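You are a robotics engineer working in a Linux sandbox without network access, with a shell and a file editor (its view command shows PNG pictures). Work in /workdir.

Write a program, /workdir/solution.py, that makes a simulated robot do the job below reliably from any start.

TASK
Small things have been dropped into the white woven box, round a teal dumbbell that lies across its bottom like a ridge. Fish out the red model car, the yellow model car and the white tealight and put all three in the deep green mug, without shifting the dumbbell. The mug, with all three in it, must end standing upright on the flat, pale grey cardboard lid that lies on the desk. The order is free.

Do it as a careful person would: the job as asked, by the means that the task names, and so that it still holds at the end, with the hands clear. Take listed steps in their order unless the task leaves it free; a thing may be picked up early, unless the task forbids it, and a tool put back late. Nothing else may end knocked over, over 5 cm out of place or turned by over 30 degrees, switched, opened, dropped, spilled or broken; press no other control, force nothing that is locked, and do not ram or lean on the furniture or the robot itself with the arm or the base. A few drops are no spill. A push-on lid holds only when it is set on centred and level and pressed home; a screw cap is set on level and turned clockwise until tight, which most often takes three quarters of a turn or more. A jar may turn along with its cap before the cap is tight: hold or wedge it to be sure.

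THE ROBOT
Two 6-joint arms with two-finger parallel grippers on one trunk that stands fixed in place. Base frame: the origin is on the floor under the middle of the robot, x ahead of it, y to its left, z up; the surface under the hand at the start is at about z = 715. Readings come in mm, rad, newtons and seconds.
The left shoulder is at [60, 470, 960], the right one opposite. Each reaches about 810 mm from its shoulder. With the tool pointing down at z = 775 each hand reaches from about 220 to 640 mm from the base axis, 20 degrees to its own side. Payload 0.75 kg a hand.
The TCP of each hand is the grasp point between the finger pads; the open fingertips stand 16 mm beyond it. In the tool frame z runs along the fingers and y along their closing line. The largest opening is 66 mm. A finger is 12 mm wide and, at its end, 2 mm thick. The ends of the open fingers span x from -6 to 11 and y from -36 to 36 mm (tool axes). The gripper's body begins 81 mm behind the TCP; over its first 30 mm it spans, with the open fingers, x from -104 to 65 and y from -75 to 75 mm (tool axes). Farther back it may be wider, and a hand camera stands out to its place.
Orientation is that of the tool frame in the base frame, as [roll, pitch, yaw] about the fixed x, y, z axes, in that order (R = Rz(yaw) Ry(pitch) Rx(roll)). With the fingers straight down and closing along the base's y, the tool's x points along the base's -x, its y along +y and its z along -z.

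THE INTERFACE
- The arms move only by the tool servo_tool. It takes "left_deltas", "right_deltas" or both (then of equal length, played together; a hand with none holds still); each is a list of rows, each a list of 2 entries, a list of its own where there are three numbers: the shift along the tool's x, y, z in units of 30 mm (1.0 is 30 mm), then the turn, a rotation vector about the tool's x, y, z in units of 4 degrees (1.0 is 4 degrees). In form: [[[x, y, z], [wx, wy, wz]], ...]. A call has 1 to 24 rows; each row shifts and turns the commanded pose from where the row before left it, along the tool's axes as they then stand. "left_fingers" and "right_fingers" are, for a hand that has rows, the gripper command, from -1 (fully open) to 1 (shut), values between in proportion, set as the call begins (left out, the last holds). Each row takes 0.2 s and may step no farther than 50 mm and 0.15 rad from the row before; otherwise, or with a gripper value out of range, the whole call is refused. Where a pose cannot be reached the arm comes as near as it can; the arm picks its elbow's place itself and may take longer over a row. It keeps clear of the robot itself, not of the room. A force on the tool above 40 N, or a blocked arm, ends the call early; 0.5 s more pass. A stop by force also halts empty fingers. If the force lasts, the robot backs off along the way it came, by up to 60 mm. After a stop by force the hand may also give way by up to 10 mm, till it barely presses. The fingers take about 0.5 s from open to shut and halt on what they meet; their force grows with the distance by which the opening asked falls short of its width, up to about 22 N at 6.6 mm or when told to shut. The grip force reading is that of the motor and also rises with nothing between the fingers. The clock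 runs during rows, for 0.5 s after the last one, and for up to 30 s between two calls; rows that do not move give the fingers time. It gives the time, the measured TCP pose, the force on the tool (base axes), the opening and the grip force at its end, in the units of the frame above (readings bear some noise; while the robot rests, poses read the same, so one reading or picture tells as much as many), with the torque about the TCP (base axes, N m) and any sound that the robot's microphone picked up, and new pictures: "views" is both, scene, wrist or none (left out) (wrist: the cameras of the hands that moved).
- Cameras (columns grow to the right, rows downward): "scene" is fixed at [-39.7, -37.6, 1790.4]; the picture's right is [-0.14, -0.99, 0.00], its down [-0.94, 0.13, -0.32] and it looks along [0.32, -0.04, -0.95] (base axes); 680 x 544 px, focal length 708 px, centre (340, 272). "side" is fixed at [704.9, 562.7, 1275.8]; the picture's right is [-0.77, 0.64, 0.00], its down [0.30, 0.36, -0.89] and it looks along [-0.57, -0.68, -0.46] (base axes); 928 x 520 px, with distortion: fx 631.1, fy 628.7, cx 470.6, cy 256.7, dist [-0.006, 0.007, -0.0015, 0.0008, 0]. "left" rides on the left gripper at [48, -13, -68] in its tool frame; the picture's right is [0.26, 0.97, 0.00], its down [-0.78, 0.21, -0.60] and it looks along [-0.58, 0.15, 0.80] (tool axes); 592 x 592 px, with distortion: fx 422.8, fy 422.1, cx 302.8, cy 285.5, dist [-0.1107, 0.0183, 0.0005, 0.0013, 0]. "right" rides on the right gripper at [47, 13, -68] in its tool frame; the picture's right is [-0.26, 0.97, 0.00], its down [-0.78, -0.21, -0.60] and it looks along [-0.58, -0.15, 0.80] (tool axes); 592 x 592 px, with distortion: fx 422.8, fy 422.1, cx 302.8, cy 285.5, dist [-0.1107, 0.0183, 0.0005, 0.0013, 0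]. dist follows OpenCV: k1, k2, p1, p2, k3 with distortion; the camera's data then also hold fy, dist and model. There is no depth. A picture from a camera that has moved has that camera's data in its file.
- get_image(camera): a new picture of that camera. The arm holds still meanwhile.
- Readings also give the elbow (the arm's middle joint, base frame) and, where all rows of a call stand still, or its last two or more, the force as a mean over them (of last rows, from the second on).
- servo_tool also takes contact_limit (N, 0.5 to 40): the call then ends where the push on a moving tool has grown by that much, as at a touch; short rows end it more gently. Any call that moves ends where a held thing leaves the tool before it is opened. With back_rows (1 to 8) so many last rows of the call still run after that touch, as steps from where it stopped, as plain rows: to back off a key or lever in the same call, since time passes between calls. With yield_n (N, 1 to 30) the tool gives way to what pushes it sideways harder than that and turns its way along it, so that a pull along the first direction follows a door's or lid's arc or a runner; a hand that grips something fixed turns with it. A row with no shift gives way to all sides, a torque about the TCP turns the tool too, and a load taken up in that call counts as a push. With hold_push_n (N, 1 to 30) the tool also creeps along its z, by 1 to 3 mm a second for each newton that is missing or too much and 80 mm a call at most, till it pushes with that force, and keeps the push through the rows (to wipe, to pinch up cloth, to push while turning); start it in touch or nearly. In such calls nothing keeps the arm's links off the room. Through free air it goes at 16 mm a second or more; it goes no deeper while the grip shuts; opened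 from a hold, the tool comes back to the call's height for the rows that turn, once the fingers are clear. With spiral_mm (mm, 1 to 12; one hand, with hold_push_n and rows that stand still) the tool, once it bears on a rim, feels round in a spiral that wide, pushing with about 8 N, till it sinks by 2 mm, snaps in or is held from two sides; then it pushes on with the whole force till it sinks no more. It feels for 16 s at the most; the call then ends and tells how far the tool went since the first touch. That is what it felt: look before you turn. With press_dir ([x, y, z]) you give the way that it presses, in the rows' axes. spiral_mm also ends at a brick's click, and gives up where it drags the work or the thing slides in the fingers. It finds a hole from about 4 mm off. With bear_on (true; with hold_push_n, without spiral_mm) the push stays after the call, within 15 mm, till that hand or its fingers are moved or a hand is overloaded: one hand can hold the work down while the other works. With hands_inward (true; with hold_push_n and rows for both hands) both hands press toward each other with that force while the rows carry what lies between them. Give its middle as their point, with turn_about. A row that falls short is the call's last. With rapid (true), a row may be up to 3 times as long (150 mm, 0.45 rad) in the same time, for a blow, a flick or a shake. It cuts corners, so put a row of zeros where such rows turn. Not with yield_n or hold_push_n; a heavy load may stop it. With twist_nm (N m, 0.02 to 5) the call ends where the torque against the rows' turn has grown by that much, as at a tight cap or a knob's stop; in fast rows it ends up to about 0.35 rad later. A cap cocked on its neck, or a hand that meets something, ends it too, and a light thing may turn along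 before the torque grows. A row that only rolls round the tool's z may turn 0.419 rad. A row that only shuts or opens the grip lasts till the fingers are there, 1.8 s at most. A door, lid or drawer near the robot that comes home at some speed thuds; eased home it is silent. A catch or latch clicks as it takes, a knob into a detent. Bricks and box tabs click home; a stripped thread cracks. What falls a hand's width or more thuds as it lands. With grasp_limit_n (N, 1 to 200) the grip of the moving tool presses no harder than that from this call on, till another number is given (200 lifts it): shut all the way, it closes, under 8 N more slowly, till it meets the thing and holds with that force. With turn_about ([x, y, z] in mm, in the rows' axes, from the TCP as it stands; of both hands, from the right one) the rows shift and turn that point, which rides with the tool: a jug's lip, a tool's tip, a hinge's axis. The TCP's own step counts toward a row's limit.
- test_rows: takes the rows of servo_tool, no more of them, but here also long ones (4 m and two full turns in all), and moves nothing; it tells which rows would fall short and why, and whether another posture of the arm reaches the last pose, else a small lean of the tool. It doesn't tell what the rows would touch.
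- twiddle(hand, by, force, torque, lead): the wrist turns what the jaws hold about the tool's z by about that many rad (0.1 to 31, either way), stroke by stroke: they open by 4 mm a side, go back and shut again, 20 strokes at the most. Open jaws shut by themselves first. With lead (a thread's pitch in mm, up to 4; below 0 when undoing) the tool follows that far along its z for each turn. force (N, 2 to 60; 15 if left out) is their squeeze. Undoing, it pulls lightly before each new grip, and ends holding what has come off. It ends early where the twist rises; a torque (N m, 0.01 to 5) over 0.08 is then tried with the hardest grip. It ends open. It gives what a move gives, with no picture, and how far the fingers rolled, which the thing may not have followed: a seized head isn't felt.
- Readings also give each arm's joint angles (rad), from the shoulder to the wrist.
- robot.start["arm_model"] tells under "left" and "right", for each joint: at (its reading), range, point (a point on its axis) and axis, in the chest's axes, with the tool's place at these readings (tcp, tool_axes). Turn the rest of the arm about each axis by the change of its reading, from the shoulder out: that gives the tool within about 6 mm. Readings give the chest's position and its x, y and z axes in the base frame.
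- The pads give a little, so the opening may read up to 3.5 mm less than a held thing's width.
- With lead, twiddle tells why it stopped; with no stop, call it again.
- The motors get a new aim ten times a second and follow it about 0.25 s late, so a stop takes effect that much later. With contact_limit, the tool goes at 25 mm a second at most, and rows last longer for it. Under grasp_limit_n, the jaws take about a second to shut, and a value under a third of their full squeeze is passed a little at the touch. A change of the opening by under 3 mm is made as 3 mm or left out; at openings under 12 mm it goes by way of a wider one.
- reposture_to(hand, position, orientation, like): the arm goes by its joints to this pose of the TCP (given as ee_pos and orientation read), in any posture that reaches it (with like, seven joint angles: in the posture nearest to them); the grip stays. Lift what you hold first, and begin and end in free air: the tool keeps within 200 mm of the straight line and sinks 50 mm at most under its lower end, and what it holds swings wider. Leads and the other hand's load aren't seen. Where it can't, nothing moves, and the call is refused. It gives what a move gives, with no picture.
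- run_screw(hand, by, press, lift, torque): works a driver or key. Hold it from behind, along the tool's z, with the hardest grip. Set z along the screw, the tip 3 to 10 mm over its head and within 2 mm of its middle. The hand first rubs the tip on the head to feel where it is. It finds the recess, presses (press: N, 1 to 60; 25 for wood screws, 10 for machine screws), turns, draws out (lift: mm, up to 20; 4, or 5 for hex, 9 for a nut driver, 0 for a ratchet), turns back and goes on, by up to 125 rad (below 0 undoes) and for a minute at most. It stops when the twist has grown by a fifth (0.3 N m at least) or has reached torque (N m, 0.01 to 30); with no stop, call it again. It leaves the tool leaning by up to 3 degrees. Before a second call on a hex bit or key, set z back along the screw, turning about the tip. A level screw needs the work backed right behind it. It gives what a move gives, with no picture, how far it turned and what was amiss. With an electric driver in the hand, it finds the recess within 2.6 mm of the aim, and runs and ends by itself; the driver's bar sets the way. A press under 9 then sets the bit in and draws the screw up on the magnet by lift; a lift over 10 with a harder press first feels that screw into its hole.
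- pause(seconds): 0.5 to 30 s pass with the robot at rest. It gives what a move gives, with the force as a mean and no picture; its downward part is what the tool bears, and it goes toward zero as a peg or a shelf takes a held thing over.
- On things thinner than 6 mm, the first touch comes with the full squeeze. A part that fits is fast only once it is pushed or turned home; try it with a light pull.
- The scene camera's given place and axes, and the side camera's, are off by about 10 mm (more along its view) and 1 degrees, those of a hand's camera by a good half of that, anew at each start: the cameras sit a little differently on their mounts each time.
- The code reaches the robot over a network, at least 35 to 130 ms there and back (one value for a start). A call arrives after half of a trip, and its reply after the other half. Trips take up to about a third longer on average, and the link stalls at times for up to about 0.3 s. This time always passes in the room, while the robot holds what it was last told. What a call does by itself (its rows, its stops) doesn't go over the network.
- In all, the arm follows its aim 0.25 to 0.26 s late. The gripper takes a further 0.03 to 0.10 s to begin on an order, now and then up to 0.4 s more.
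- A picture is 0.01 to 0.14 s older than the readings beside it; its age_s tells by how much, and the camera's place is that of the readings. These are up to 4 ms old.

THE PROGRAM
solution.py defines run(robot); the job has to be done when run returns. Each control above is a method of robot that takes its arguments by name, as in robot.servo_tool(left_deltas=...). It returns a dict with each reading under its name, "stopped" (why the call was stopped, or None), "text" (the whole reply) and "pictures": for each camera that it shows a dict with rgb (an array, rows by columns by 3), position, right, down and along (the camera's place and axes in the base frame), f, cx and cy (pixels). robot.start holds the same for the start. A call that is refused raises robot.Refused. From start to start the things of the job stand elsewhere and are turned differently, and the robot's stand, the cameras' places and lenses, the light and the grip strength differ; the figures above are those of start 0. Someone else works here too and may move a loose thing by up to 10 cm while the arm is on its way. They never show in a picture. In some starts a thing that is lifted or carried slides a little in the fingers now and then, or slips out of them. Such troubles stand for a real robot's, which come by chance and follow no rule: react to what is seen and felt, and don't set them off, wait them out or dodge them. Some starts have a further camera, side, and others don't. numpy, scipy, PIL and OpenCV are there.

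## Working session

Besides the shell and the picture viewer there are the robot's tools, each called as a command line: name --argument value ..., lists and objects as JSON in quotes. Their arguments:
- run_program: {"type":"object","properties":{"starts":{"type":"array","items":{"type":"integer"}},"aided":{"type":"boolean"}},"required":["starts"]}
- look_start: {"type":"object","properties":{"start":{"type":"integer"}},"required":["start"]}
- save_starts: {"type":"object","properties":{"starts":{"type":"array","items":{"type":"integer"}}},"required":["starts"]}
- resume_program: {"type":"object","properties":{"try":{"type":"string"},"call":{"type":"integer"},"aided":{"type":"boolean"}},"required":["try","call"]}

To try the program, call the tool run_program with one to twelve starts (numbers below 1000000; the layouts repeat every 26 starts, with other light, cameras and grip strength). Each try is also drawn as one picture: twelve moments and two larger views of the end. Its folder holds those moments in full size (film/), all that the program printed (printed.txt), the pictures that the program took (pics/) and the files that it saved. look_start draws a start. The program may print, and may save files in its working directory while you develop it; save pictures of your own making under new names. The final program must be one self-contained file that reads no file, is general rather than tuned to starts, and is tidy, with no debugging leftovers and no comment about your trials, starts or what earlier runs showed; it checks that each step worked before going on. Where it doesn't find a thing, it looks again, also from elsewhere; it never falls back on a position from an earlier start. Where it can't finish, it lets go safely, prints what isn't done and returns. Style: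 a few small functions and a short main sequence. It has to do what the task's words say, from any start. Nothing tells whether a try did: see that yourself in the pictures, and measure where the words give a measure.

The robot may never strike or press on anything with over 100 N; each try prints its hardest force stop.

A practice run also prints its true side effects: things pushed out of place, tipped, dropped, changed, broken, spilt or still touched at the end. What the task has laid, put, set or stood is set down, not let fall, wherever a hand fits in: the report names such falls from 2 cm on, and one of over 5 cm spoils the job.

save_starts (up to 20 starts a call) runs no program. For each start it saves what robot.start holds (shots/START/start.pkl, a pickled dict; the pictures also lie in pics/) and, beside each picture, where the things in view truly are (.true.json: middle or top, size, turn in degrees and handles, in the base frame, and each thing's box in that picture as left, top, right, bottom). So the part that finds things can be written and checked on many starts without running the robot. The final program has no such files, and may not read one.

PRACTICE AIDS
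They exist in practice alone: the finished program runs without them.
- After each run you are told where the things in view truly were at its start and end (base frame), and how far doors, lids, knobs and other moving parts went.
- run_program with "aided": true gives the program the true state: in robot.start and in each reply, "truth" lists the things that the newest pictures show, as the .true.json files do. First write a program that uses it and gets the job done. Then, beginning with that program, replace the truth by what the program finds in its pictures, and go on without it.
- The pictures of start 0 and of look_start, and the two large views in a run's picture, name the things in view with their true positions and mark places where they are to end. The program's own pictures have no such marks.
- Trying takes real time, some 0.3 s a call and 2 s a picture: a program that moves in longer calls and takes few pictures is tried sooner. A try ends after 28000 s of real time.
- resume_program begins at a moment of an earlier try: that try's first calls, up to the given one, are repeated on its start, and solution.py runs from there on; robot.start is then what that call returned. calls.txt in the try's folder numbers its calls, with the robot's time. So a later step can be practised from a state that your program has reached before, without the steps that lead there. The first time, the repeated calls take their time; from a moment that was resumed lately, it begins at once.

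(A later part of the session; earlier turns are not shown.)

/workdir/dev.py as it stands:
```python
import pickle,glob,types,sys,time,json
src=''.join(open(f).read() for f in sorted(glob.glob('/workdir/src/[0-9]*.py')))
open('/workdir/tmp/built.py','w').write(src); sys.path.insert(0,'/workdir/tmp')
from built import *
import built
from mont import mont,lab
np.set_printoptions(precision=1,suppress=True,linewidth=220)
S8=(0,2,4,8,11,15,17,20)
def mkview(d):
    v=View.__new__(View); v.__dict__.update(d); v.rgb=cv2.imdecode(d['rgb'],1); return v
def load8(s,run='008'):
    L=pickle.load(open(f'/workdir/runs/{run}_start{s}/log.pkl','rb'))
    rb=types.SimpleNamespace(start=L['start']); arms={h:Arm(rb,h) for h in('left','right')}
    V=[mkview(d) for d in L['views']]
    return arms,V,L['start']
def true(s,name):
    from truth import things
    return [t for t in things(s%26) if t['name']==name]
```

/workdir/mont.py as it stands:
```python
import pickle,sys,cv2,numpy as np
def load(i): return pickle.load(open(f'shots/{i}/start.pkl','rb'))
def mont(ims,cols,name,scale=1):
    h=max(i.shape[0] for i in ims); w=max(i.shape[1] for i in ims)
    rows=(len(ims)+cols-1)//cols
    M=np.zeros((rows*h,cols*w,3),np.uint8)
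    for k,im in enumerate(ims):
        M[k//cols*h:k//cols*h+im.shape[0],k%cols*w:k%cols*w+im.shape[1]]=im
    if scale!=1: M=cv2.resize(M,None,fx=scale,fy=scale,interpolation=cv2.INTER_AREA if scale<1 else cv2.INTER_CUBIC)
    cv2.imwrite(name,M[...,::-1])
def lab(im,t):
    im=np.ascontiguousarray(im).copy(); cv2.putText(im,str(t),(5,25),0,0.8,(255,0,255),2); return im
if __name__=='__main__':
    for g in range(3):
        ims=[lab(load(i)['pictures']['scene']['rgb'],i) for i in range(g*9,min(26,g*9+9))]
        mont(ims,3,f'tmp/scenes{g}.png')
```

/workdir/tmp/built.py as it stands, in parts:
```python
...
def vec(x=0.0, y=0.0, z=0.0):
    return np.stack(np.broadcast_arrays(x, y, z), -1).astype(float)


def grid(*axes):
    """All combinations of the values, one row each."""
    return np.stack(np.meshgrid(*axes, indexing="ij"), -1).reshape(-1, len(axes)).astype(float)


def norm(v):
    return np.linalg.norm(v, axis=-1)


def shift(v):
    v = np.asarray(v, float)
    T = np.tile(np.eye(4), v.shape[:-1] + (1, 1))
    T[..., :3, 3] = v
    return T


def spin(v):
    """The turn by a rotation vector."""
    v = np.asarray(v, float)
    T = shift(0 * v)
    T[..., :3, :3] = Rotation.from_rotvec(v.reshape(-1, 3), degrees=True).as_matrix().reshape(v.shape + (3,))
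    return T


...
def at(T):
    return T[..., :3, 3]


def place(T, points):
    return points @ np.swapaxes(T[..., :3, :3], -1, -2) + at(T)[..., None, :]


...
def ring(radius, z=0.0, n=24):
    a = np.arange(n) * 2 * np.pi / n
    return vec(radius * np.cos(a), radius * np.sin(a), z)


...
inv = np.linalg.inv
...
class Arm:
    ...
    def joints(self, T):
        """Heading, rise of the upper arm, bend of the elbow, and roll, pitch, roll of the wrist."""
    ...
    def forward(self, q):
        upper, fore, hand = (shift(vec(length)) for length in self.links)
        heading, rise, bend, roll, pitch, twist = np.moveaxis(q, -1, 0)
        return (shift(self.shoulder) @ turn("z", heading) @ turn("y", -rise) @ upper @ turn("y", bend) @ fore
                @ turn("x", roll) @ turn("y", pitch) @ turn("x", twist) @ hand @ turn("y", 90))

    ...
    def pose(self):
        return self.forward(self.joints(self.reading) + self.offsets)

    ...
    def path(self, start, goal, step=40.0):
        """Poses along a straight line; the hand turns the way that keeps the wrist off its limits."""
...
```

View /workdir/tmp/m.png

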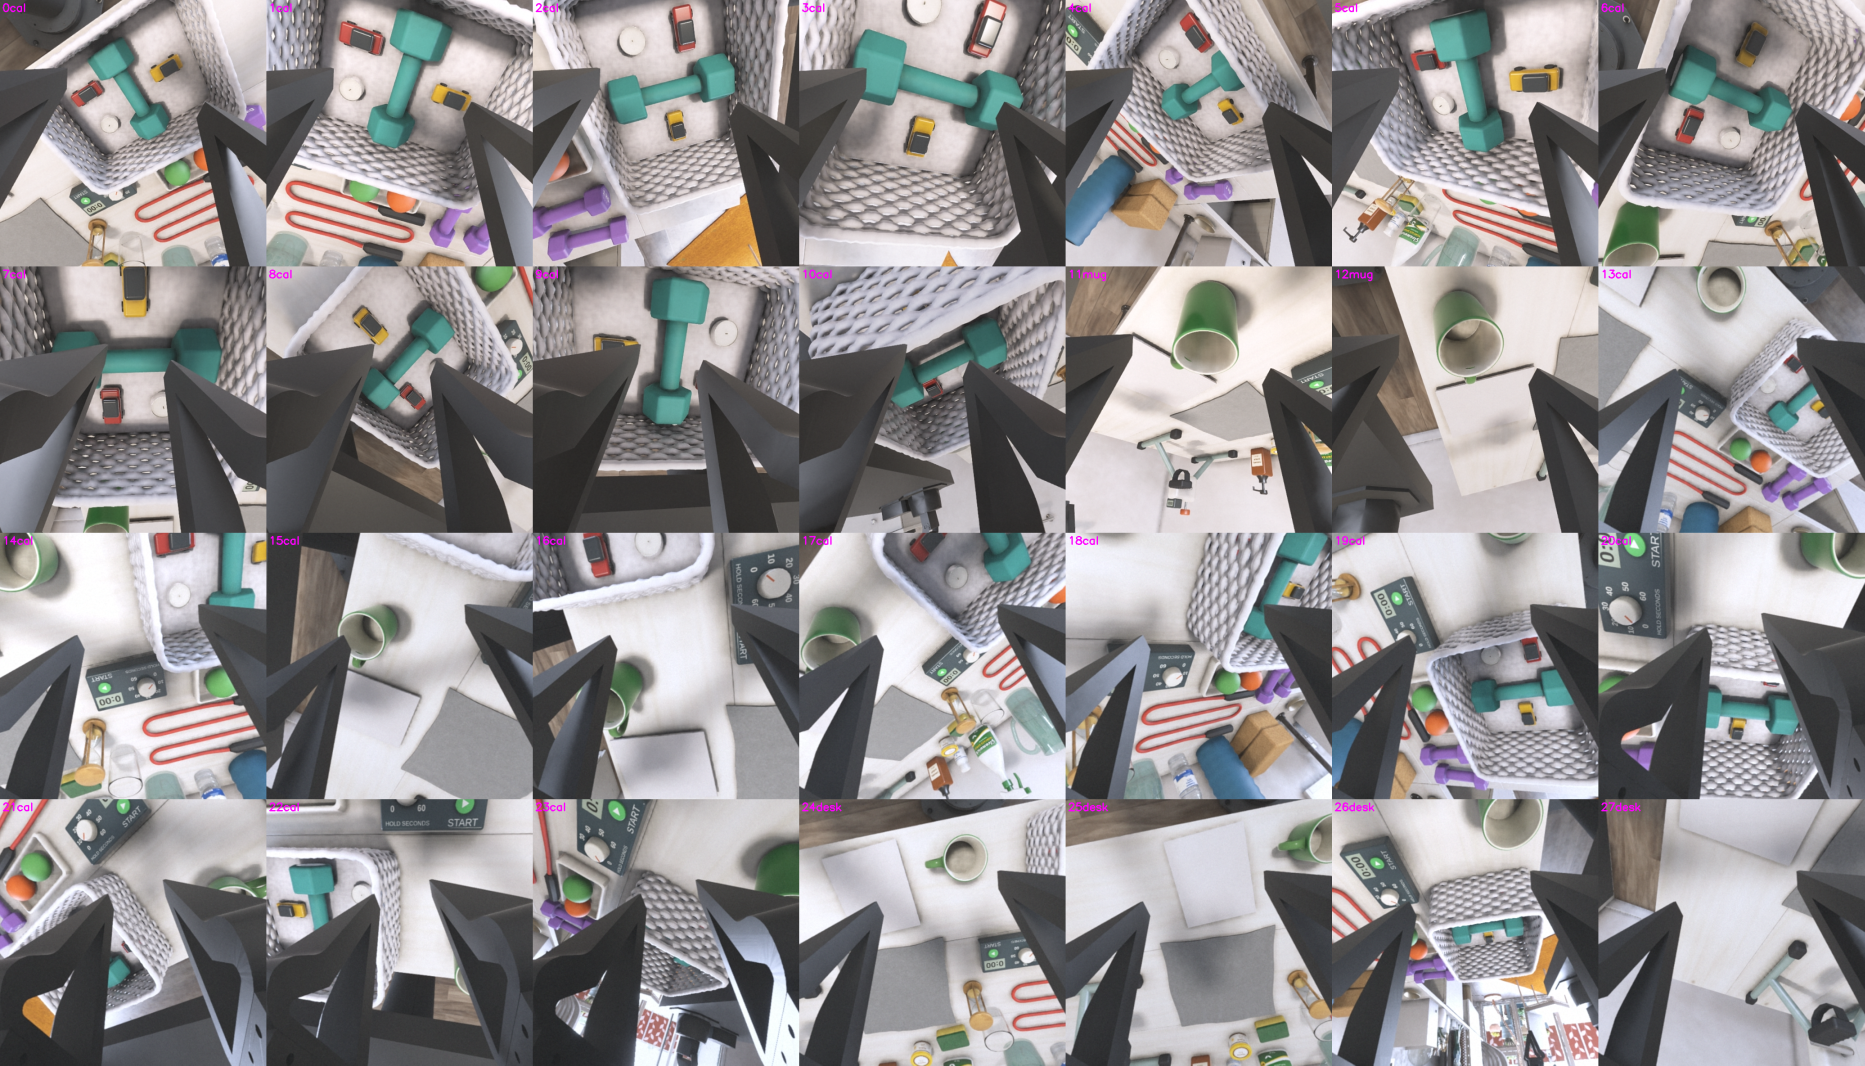

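```bash
cd /workdir; cat > src/30_view.py <<'EOF'


# ---------------------------------------------------------------- pictures

def camera_pose(picture):
    T = shift(picture["position"])
    T[:3, :3] = Rotation.from_matrix(np.array([picture[k] for k in ("right", "down", "along")]).T).as_matrix()
    return T


class View:
    """A picture without its lens distortion, and where it was taken from."""

    def __init__(self, picture, arm=None):
        self.K = np.array([[picture["f"], 0, picture["cx"]], [0, picture.get("fy", picture["f"]), picture["cy"]], [0, 0, 1]])
        self.rgb = cv2.undistort(np.ascontiguousarray(picture["rgb"]), self.K, np.array(picture.get("dist", np.zeros(5))))
        self.pose = camera_pose(picture)
        if arm:
            self.side, self.joints, self.opening = arm.side, arm.joints(arm.reading), arm.opening
            self.pose = arm.pose @ arm.mount

    def project(self, points, pose=None):
        p = (points - at(self.pose)) @ (self.pose[:3, :3] @ self.K.T)
        return p[..., :2] / np.maximum(p[..., 2:], 1e-3)

    def rays(self, pixels):
        """Unit directions of pixels in the camera's own axes."""
        d = np.concatenate([pixels, np.ones_like(pixels[..., :1])], -1) @ inv(self.K).T
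        return d / norm(d)[..., None]

    def lift(self, pixels, z):
        """The points at height z that the pixels show."""
        d = self.rays(np.asarray(pixels, float)) @ self.pose[:3, :3].T
        return at(self.pose) + d * (z - self.pose[2, 3]) / np.minimum(d[..., 2:], -1e-3)
EOF
cat > src/40_calib.py <<'EOF'


# ---------------------------------------------------------------- calibration

def match_features(views):
    """Pairs of like spots in different views: the two views' numbers and the two rays."""
    found, pairs = [], []
    for view in views:
        grey = cv2.createCLAHE(2, (4, 4)).apply(cv2.cvtColor(view.rgb, cv2.COLOR_RGB2GRAY))
        spots, looks = cv2.SIFT_create(1500, contrastThreshold=0.02, enable_precise_upscale=True).detectAndCompute(grey, None)
        found.append((cv2.KeyPoint_convert(spots).astype(float), np.sqrt(looks / looks.sum(1, keepdims=True))))
    for i, j in itertools.combinations(range(len(views)), 2):
        for best, second in cv2.BFMatcher().knnMatch(found[i][1], found[j][1], 2):
            a, b = found[i][0][best.queryIdx], found[j][0][best.trainIdx]
            if best.distance < 0.75 * second.distance and norm(a - b) > 3:
                pairs.append((i, j, views[i].rays(a), views[j].rays(b)))
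    return [np.array(column) for column in zip(*pairs)]


def intersect(cameras, pairs):
    """For each pair of rays, by how many pixels they miss each other, and where they meet."""
    i, j, a, b = pairs
    a, b = np.einsum("nij,nj->ni", cameras[i, :3, :3], a), np.einsum("nij,nj->ni", cameras[j, :3, :3], b)
    base = at(cameras[j]) - at(cameras[i])
    na, nb, across = np.cross(base, a), np.cross(base, b), np.cross(a, b)
    depth = (nb * across).sum(1) / (across ** 2).sum(1)
    return 420 * (na * b).sum(1) / np.hypot(norm(na), norm(nb)), at(cameras[i]) + a * depth[:, None]


def softened(errors, scale):
    """Errors whose squares grow only slowly beyond the scale, so that outliers count little."""
    return scale * np.sign(errors) * np.sqrt(np.log1p((errors / scale) ** 2))
EOF
cat > tmp/t2.py <<'EOF'
import sys; sys.path.insert(0,'.')
from dev import *
def cams(arms,V,x):
    out=np.zeros((len(V),4,4))
    for a,y in zip(arms.values(),x.reshape(2,12)):
        k=[i for i,v in enumerate(V) if v.side==a.side]
        out[k]=a.forward(np.array([V[i].joints for i in k])+y[:6])@a.mount@shift(y[6:9])@spin(y[9:])
    return out
if __name__=='__main__':
  R={}
  for s in S8:
    arms,V,_=load8(s); V=[v for v in V if v.tag=='cal']; t=time.time(); M=match_features(V); t1=time.time()
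    x=np.zeros(24); sig=np.tile(np.r_[[2]*6,[4]*3,[1.5]*3],2)
    for c in (20,8,3,1.2):
        x=least_squares(lambda x:np.r_[softened(intersect(cams(arms,V,x),M)[0],c),2*x/sig],x,x_scale=sig,max_nfev=30).x
    e,X=intersect(cams(arms,V,x),M); ok=abs(e)<2; sd=np.array([v.side=='right' for v in V]).astype(int); kind=sd[M[0]]+sd[M[1]]
    print(s,'n',np.bincount(kind),'in',np.bincount(kind[ok]),'rms %.2f'%e[ok].std(),'%.0f+%.0fs'%(t1-t,time.time()-t1),x[:12],x[12:])
    R[s]=(x,M)
  pickle.dump(R,open('tmp/ba0.pkl','wb'))
EOF
python tmp/t2.py; python -c "
from dev import *
ims=[]
for s in (0,4,8,15):
  a,V,_=load8(s)
  for h in('left','right'):
    for w in (66,30):
      ims.append(np.percentile([v.rgb for v in V if v.tag=='cal' and v.side==h and abs(v.opening-w)<3],70,axis=0).astype(np.uint8)[100:400])
mont(ims,4,'tmp/m.png',.8)"
```

```text
0 n [1707 1783 1802] in [526 235 856] rms 0.62 11+11s [ 0.3 -0.  -0.2  0.8  1.7  0.1 -1.4 -0.9  6.4  0.2  0.2  0.4] [-0.8  0.7 -0.3  2.7  1.9  0.8  3.4 -1.6  2.   0.4  0.4  0.3]
2 n [1604 2011 1958] in [ 376  306 1003] rms 0.65 10+9s [-1.  -0.2  0.1  2.1 -0.2  0.7 -3.2 -3.3  2.4 -0.6 -0.3  0.7] [-0.1 -0.1  0.   0.1  1.5 -0.3  0.6 -0.5 -7.2  0.7  0.7  0.2]
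4 n [1678 2073 1715] in [431 318 812] rms 0.61 12+11s [-0.4 -0.6 -0.4  1.4  0.4 -0.1 -0.3  1.3  2.9 -0.2  0.1  0.1] [-0.3  0.4  0.6  1.9 -1.3 -3.4 -2.4  2.7 -6.2 -0.4  1.4 -1. ]
8 n [1772 1984 1856] in [544 271 880] rms 0.64 13+11s [ 1.7  0.3  0.4 -5.2 -0.4 -1.3  0.2  3.8 13.5 -0.3  0.9 -0.2] [-1.1  0.3  0.4  1.5  1.3  0.4  3.8  4.1  2.6  0.   0.4  0. ]
11 n [1623 2188 2121] in [ 453  381 1210] rms 0.60 11+12s [-1.6 -0.3 -0.3  2.9 -1.1 -0.3 -1.6 -2.9 -3.5  0.2  0.1  0.1] [ 0.7 -0.2 -0.3 -2.3 -0.4  2.7  3.2  0.5 12.   0.2 -0.8  0.8]
15 n [1480 1946 1646] in [426 244 641] rms 0.65 13+11s [-0.4 -0.2  0.2  0.1 -0.4  1.4 -4.6 -0.6 -2.9 -0.  -1.3  0.7] [-0.5 -0.   0.2  1.5  0.5  1.5 -2.6  1.4 -7.8 -0.6 -1.   0.7]
17 n [1484 1855 2043] in [ 207   54 1154] rms 0.65 11+12s [ -3.7  -4.5  -1.7  -4.4   0.9  -6.6   1.2 -29.3  -6.2  -2.8  -0.6  -5.1] [ 5.4  0.2  0.5 -0.2 -0.2  1.1  3.4 -4.2 -1.7  0.1 -0.4  0. ]
20 n [1553 1899 1659] in [476 177 648] rms 0.66 13+14s [-0.9 -0.4 -0.   1.1 -2.  -0.1  2.  -5.9  3.6  0.5  0.4 -0.1] [-1.1 -0.5 -0.6  1.1  2.8  1.6  2.3  3.2 10.9  0.5  0.1  0.9]
```

View /workdir/tmp/m.png

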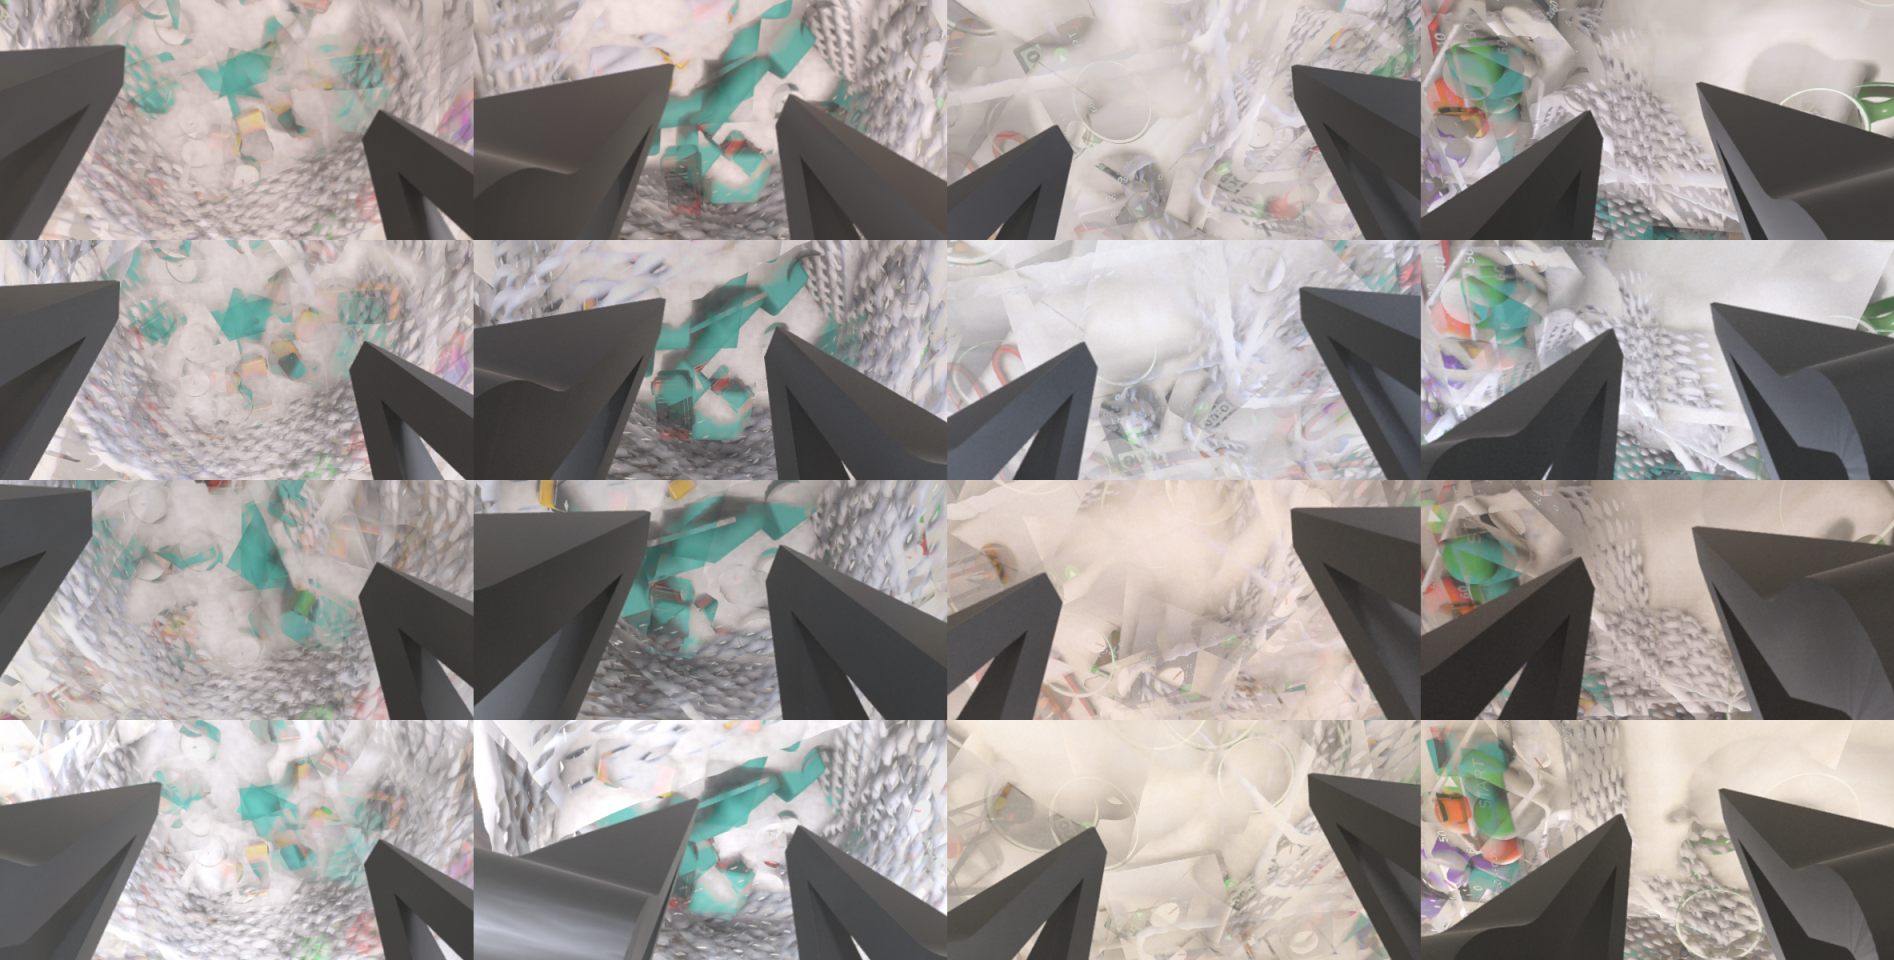

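```bash
cd /workdir; cat >> src/40_calib.py <<'EOF'


def headings(degrees):
    return np.stack([np.cos(np.radians(degrees)), np.sin(np.radians(degrees))], -1)


TIP_WAYS = headings(np.array([[-70, -55, -40, -25, -10], [-110, -125, -140, -155, -170]]))


def fingertip_reach(views):
    """How far each finger, the dark shape that all views share, reaches into the picture in several directions."""
    bright = np.percentile([view.rgb.max(2) for view in views], 80, axis=0)
    dark = cv2.morphologyEx((bright < 0.62 * np.median(bright[:200])).astype(np.uint8), cv2.MORPH_OPEN, np.ones((3, 3)))
    _, labels = cv2.connectedComponents(dark)
    height, width = dark.shape
    reach = []
    for ways, columns in zip(TIP_WAYS, (slice(0, width // 8), slice(-width // 8, None))):
        finger = np.bincount(labels[height // 2:, columns].ravel(), minlength=2)[1:].argmax() + 1
        reach.append((np.argwhere(labels == finger)[:, ::-1] @ ways.T).max(0))
    return np.array(reach)
EOF
cat > tmp/t3.py <<'EOF'
import sys; sys.path.insert(0,'.')
from dev import *
R=pickle.load(open('tmp/ba0.pkl','rb')); D=[]
for s in S8:
    if s==17: continue
    arms,V,_=load8(s)
    for a,y in zip(arms.values(),R[s][0].reshape(2,12)):
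        W=[v for v in V if v.tag=='cal' and v.side==a.side and v.opening>60]
        D.append((s,a.mount@shift(y[6:9])@spin(y[9:]),W[0].K,fingertip_reach(W),W[0].opening))
def res(g,d):
    s,M,K,reach,w=d; out=[]
    for sg,ways,r in zip((-1,1),TIP_WAYS,reach):
        P=np.array([[g[0],sg*(w/2+g[2]),g[3]],[g[1],sg*(w/2+g[2]),g[3]],[g[1],sg*(w/2+g[2]+2),g[3]]]); p=place(inv(M),P)@K.T; p=p[:,:2]/p[:,2:]
        out+=list((p@ways.T).max(0)-r)
    return np.array(out)
g=least_squares(lambda g:np.concatenate([res(g,d) for d in D]),[-3,8,0,16],loss='soft_l1',f_scale=3).x; print(g)
for d in D: print(d[0],res(g,d))
EOF
python tmp/t3.py
```

```text
[-2.   8.2  0.5 17.3]
0 [-4.8 -3.3 -1.5  0.4  2.3 -0.1  0.4  0.8 -3.5 -2.2]
0 [ 2.5  1.  -0.6 -2.4 -2.8  1.7  1.5  1.1  0.4 -0.4]
2 [-7.9 -8.3 -8.1 -7.4 -6.1 -1.7 -1.3 -0.7 -0.6  0.6]
2 [ 5.   5.1  4.8  4.2  4.2  2.5  1.7  0.7 -0.6 -1.8]
4 [ 3.9  4.7  5.2  5.3  5.1  0.5  0.1 -0.4 -0.3  0. ]
4 [ 0.6 -0.8 -2.2 -4.1 -4.4 -6.1 -6.2 -6.3 -6.1 -5.6]
8 [-6.3 -2.8  0.7  4.2  7.3 -7.6 -4.5 -1.2  3.4  6.6]
8 [-1.2  0.   1.2  2.   3.3 -5.7 -4.4 -3.  -1.6 -0.1]
11 [4.  5.6 6.7 7.1 7.  4.4 3.4 2.3 1.  0.1]
11 [-2.5 -3.  -3.5 -2.6 -1.1  1.5  0.9  0.3 -0.3 -1. ]
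15 [-3.3 -4.6 -5.9 -7.1 -7.9  5.   3.6  2.1 -0.3 -1.1]
15 [-3.4 -3.9 -4.4 -4.1 -3.3  1.5  1.   0.5 -0.1 -0.7]
20 [ 1.8  2.7  3.3  3.6  3.6 -0.5 -0.8 -1.2 -0.7 -0.3]
20 [-1.  -0.4  0.2  1.9  3.2  3.6  4.   3.9  3.6  2.9]
```

```bash
cd /workdir; python - <<'EOF'
s=open('src/40_calib.py').read()
s=s.replace('''        for best, second in cv2.BFMatcher().knnMatch(found[i][1], found[j][1], 2):
            a, b = found[i][0][best.queryIdx], found[j][0][best.trainIdx]
            if best.distance < 0.75 * second.distance and norm(a - b) > 3:
                pairs.append((i, j, views[i].rays(a), views[j].rays(b)))
    return [np.array(column) for column in zip(*pairs)]
''','''        gaps = 2 - 2 * found[i][1] @ found[j][1].T
        rows, best = np.arange(len(gaps)), gaps.argmin(1)
        least = gaps[rows, best]
        gaps[rows, best] = 2
        rival = np.minimum(gaps.min(1), gaps.min(0)[best])
        a, b = found[i][0], found[j][0][best]
        good = (least < 0.6 * rival) & (norm(a - b) > 3)
        pairs.append((np.full(good.sum(), i), np.full(good.sum(), j), views[i].rays(a[good]), views[j].rays(b[good])))
    return [np.concatenate(column) for column in zip(*pairs)]
''')
s+='''

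def calibrate(arms, views):
    """Finds the joints' offsets and the cameras' mounts that make the views agree with each other and with the
    fingertips that they show. Returns the points in the room that were matched."""
    own = [[k for k, view in enumerate(views) if view.side == arm.side] for arm in arms]
    reach = [fingertip_reach([views[k] for k in mine]) for mine in own]
    tips = np.array([[vec(x, side * y, 16.5) for x in (-2.5, 8) for y in (33.4, 35.4)] for side in (-1, 1)])
    spread = np.tile([1.2, 0.6, 0.6, 2.5, 1.5, 2, 3, 3, 6, 0.7, 0.7, 0.7], len(arms))
    pairs = match_features(views)

    def model(x):
        cameras, mounts, tip_errors = np.zeros((len(views), 4, 4)), [], []
        for arm, mine, seen, y in zip(arms, own, reach, x.reshape(-1, 12)):
            mounts.append(arm.mount @ shift(y[6:9]) @ spin(y[9:]))
            cameras[mine] = arm.forward(np.array([views[k].joints for k in mine]) + y[:6]) @ mounts[-1]
            p = place(inv(mounts[-1]), tips) @ views[mine[0]].K.T
            tip_errors.append((p[..., :2] / p[..., 2:] @ TIP_WAYS.transpose(0, 2, 1)).max(1) - seen)
        return cameras, mounts, np.ravel(tip_errors)

    def errors(x, scale):
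        cameras, _, tip_errors = model(x)
        misses = softened(intersect(cameras, pairs)[0], scale) / scale if scale else []
        return np.concatenate([misses, softened(tip_errors, 4), x / spread])

    x = np.zeros(len(spread))
    for scale in (0, 12, 5, 2, 1):
        x = least_squares(errors, x, args=(scale,), x_scale=spread, max_nfev=20).x
        if scale:
            keep = abs(intersect(model(x)[0], pairs)[0]) < 5 * scale
            pairs = [column[keep] for column in pairs]
    cameras, mounts, tip_errors = model(x)
    for arm, mount, y in zip(arms, mounts, x.reshape(-1, 12)):
        arm.mount, arm.offsets = mount, y[:6]
    for view, camera in zip(views, cameras):
        view.pose = camera
    misses, points = intersect(cameras, pairs)
    calibrate.dbg = (x, pairs, misses, tip_errors)
    return points[abs(misses) < 1.5]
'''
open('src/40_calib.py','w').write(s)
EOF
cat > tmp/t4.py <<'EOF'
import sys; sys.path.insert(0,'.')
from dev import *
import built
fr=built.fingertip_reach; built.fingertip_reach=lambda W:fr([v for v in W if v.opening>60])
R={}
for s in S8:
    arms,V,_=load8(s); W=[v for v in V if v.tag=='cal']; t=time.time(); P=calibrate(list(arms.values()),W); x,M,e,te=calibrate.dbg
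    ok=abs(e)<2; sd=np.array([v.side=='right' for v in W]).astype(int); kind=sd[M[0]]+sd[M[1]]
    print(s,'in',np.bincount(kind[ok]),'rms %.2f'%e[ok].std(),'tip %.1f'%abs(te).max(),'%.0fs'%(time.time()-t),x[:12],x[12:])
    R[s]=({h:(a.offsets,a.mount) for h,a in arms.items()},P)
pickle.dump(R,open('tmp/cal8.pkl','wb'))
EOF
python tmp/t4.py
cat >> dev.py <<'EOF'
def cal8(s):
    arms,V,st=load8(s); C,P=pickle.load(open('/workdir/tmp/cal8.pkl','rb'))[s]
    for h,a in arms.items(): a.offsets,a.mount=C[h]
    for v in V:
        if v.tag!='scene': a=arms[v.side]; v.pose=a.forward(v.joints+a.offsets)@a.mount
    return arms,V,P
def crop(v,X,r=45,n=220):
    X=np.array(X,float); c=v.project(X); d=(X-at(v.pose))@v.pose[:3,2]; k=n/2/(r*v.K[0,0]/d)
    return cv2.warpAffine(v.rgb,np.array([[k,0,n/2-k*c[0]],[0,k,n/2-k*c[1]]]),(n,n),flags=cv2.INTER_CUBIC),lambda P:(v.project(P)-c)*k+n/2
EOF
python -c "
from dev import *
ims=[]
for s in (4,17):
  a,V,P=cal8(s)
  for t in true(s,'model car')+true(s,'tealight'):
    for k in range(8):
      im,f=crop(V[k],t['centre']); 
      if t['name']=='tealight': Q=ring(19,740,8)+np.array(t['centre'])*[1,1,0]
      else: Q=grid([-14,14],[-31,31],[739])+np.array(t['centre'])*[1,1,0]
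      for p in f(Q): cv2.circle(im,tuple(p.round().astype(int)),1,(0,0,255),-1)
      ims.append(im)
mont(ims,8,'tmp/m.png')"
```

```text
0 in [480 229 860] rms 0.61 tip 1.9 11s [ 0.3  0.3 -0.1  0.8  1.7  1.4 -1.7  0.1  7.3  0.4  0.8 -0.5] [-0.9  0.5 -0.5  2.7  2.   0.3  3.6 -1.7  0.9  0.3  0.2  0.6]
2 in [369 273 992] rms 0.65 tip 1.4 12s [-0.9 -0.   0.2  2.1 -0.2  1.7 -5.  -1.4  1.9 -0.3  0.3  0.2] [-0.2  0.1  0.2  0.1  1.4 -0.5  1.6 -1.  -6.5  0.7  0.4  0.3]
4 in [396 286 801] rms 0.60 tip 0.9 10s [-0.4 -0.5 -0.4  1.4  0.4 -0.6  0.7  1.2  3.4 -0.2 -0.3  0.5] [-0.4  0.2  0.3  1.8 -1.1 -5.4 -0.8  4.  -8.5 -0.4  0.2  0.5]
8 in [507 260 878] rms 0.67 tip 2.9 12s [ 1.5  0.3  0.4 -5.2 -0.4 -2.5  1.   5.4 16.4  0.   0.3  0.4] [-0.9  0.2  0.5  1.6  1.2  0.4  4.1  5.4  4.3  0.2  0.3  0.3]
11 in [ 414  341 1209] rms 0.60 tip 1.2 11s [-1.6 -0.1 -0.   2.9 -1.3 -0.3 -0.8 -3.2 -1.4  0.3  0.   0. ] [ 0.7 -0.4 -0.4 -2.3 -0.3  3.2  2.7  1.3 10.8  0.2 -0.5  0.5]
15 in [419 219 619] rms 0.63 tip 1.2 10s [-0.3 -0.3  0.2  0.  -0.4  2.9 -7.  -0.3 -4.8 -0.1 -0.3 -0.6] [-0.5 -0.4 -0.3  1.5  0.7  2.1 -3.6  2.4 -9.2 -0.5 -0.5  0.2]
17 in [ 366  172 1121] rms 0.57 tip 0.9 10s [ 1.6 -0.2  0.3 -3.3  1.8 -0.3  2.7 -5.5 -1.8  0.7  0.3  0. ] [ 0.3 -0.2  0.3 -0.2 -0.1  1.3  2.6 -4.  -1.2  0.1 -0.1 -0.4]
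20 in [465 174 618] rms 0.66 tip 0.9 9s [-1.  -0.1  0.   1.1 -2.  -0.5  2.9 -5.3  4.2  0.6  0.1  0.1] [-1.2 -0.5 -0.7  1.   2.9  2.5  1.9  3.3 11.5  0.4  0.7 -0.1]
```

View /workdir/tmp/m.png

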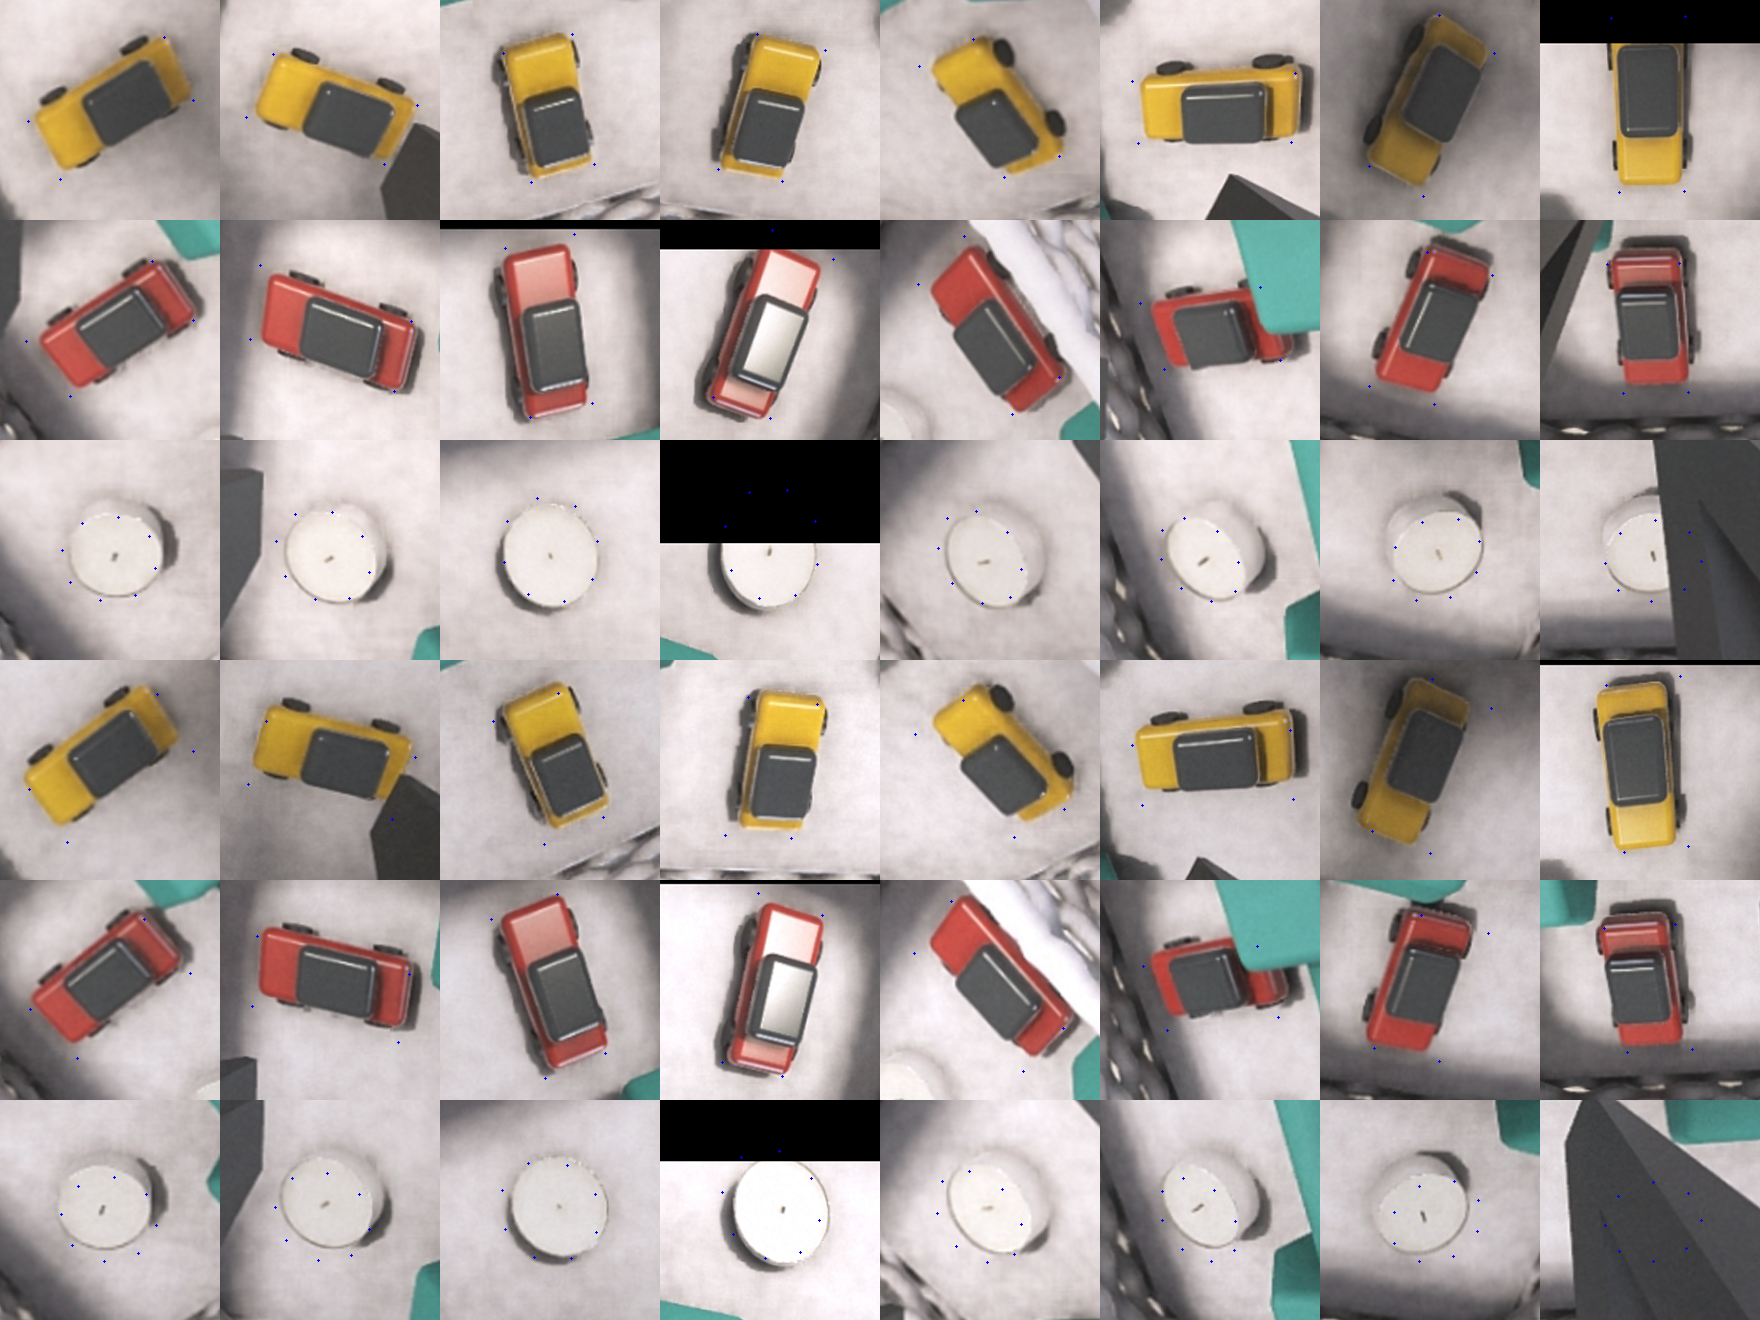

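```bash
cd /workdir; cat > tmp/t5.py <<'EOF'
import sys; sys.path.insert(0,'.')
from dev import *
ims=[]; A=[]
for s in S8:
    a,V,P=cal8(s); b=np.array(true(s,'woven box')[0]['centre'])*[1,1,0]; Q=P-b; Q=Q[(abs(Q[:,:2])<200).all(1)]; A.append(Q)
    im=np.full((400,400,3),255,np.uint8); cv2.rectangle(im,(60,90),(340,310),(0,200,0),1)
    for q in Q: cv2.circle(im,(int(200-q[1]),int(200-q[0])),1,(255,0,0) if 745<q[2]<840 else (0,0,255) if q[2]>=840 else (150,150,150),-1)
    ims.append(im)
mont(ims,4,'tmp/m.png')
Q=np.concatenate(A)
for z in range(725,860,15):
    m=(Q[:,2]>z)&(Q[:,2]<z+15); X=Q[m&(abs(Q[:,1])<110)&(abs(abs(Q[:,0])-113)<15)]; Y=Q[m&(abs(Q[:,0])<80)&(abs(abs(Q[:,1])-143)<15)]
    print(z,len(X),np.percentile(abs(X[:,0]),[20,50,80]) if len(X) else '',len(Y),np.percentile(abs(Y[:,1]),[20,50,80]) if len(Y) else '')
EOF
python tmp/t5.py
```

```text
725 271 [107.  110.2 113.8] 173 [138.2 143.7 147.5]
740 109 [108.3 111.8 115. ] 70 [138.7 142.9 147.3]
755 58 [107.4 111.2 113.4] 58 [139.2 143.7 148.4]
770 61 [107.6 110.8 114.6] 66 [139.8 142.9 147.5]
785 46 [109.  111.2 114.1] 70 [141.1 144.7 148.4]
800 59 [108.  111.5 115.1] 75 [140.3 146.2 149. ]
815 118 [108.7 111.7 115.4] 135 [141.6 146.1 148.9]
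830 160 [109.3 111.9 114.9] 143 [137.9 144.  147.9]
845 11 [109.  114.4 118.5] 11 [136.2 138.5 142.6]
```

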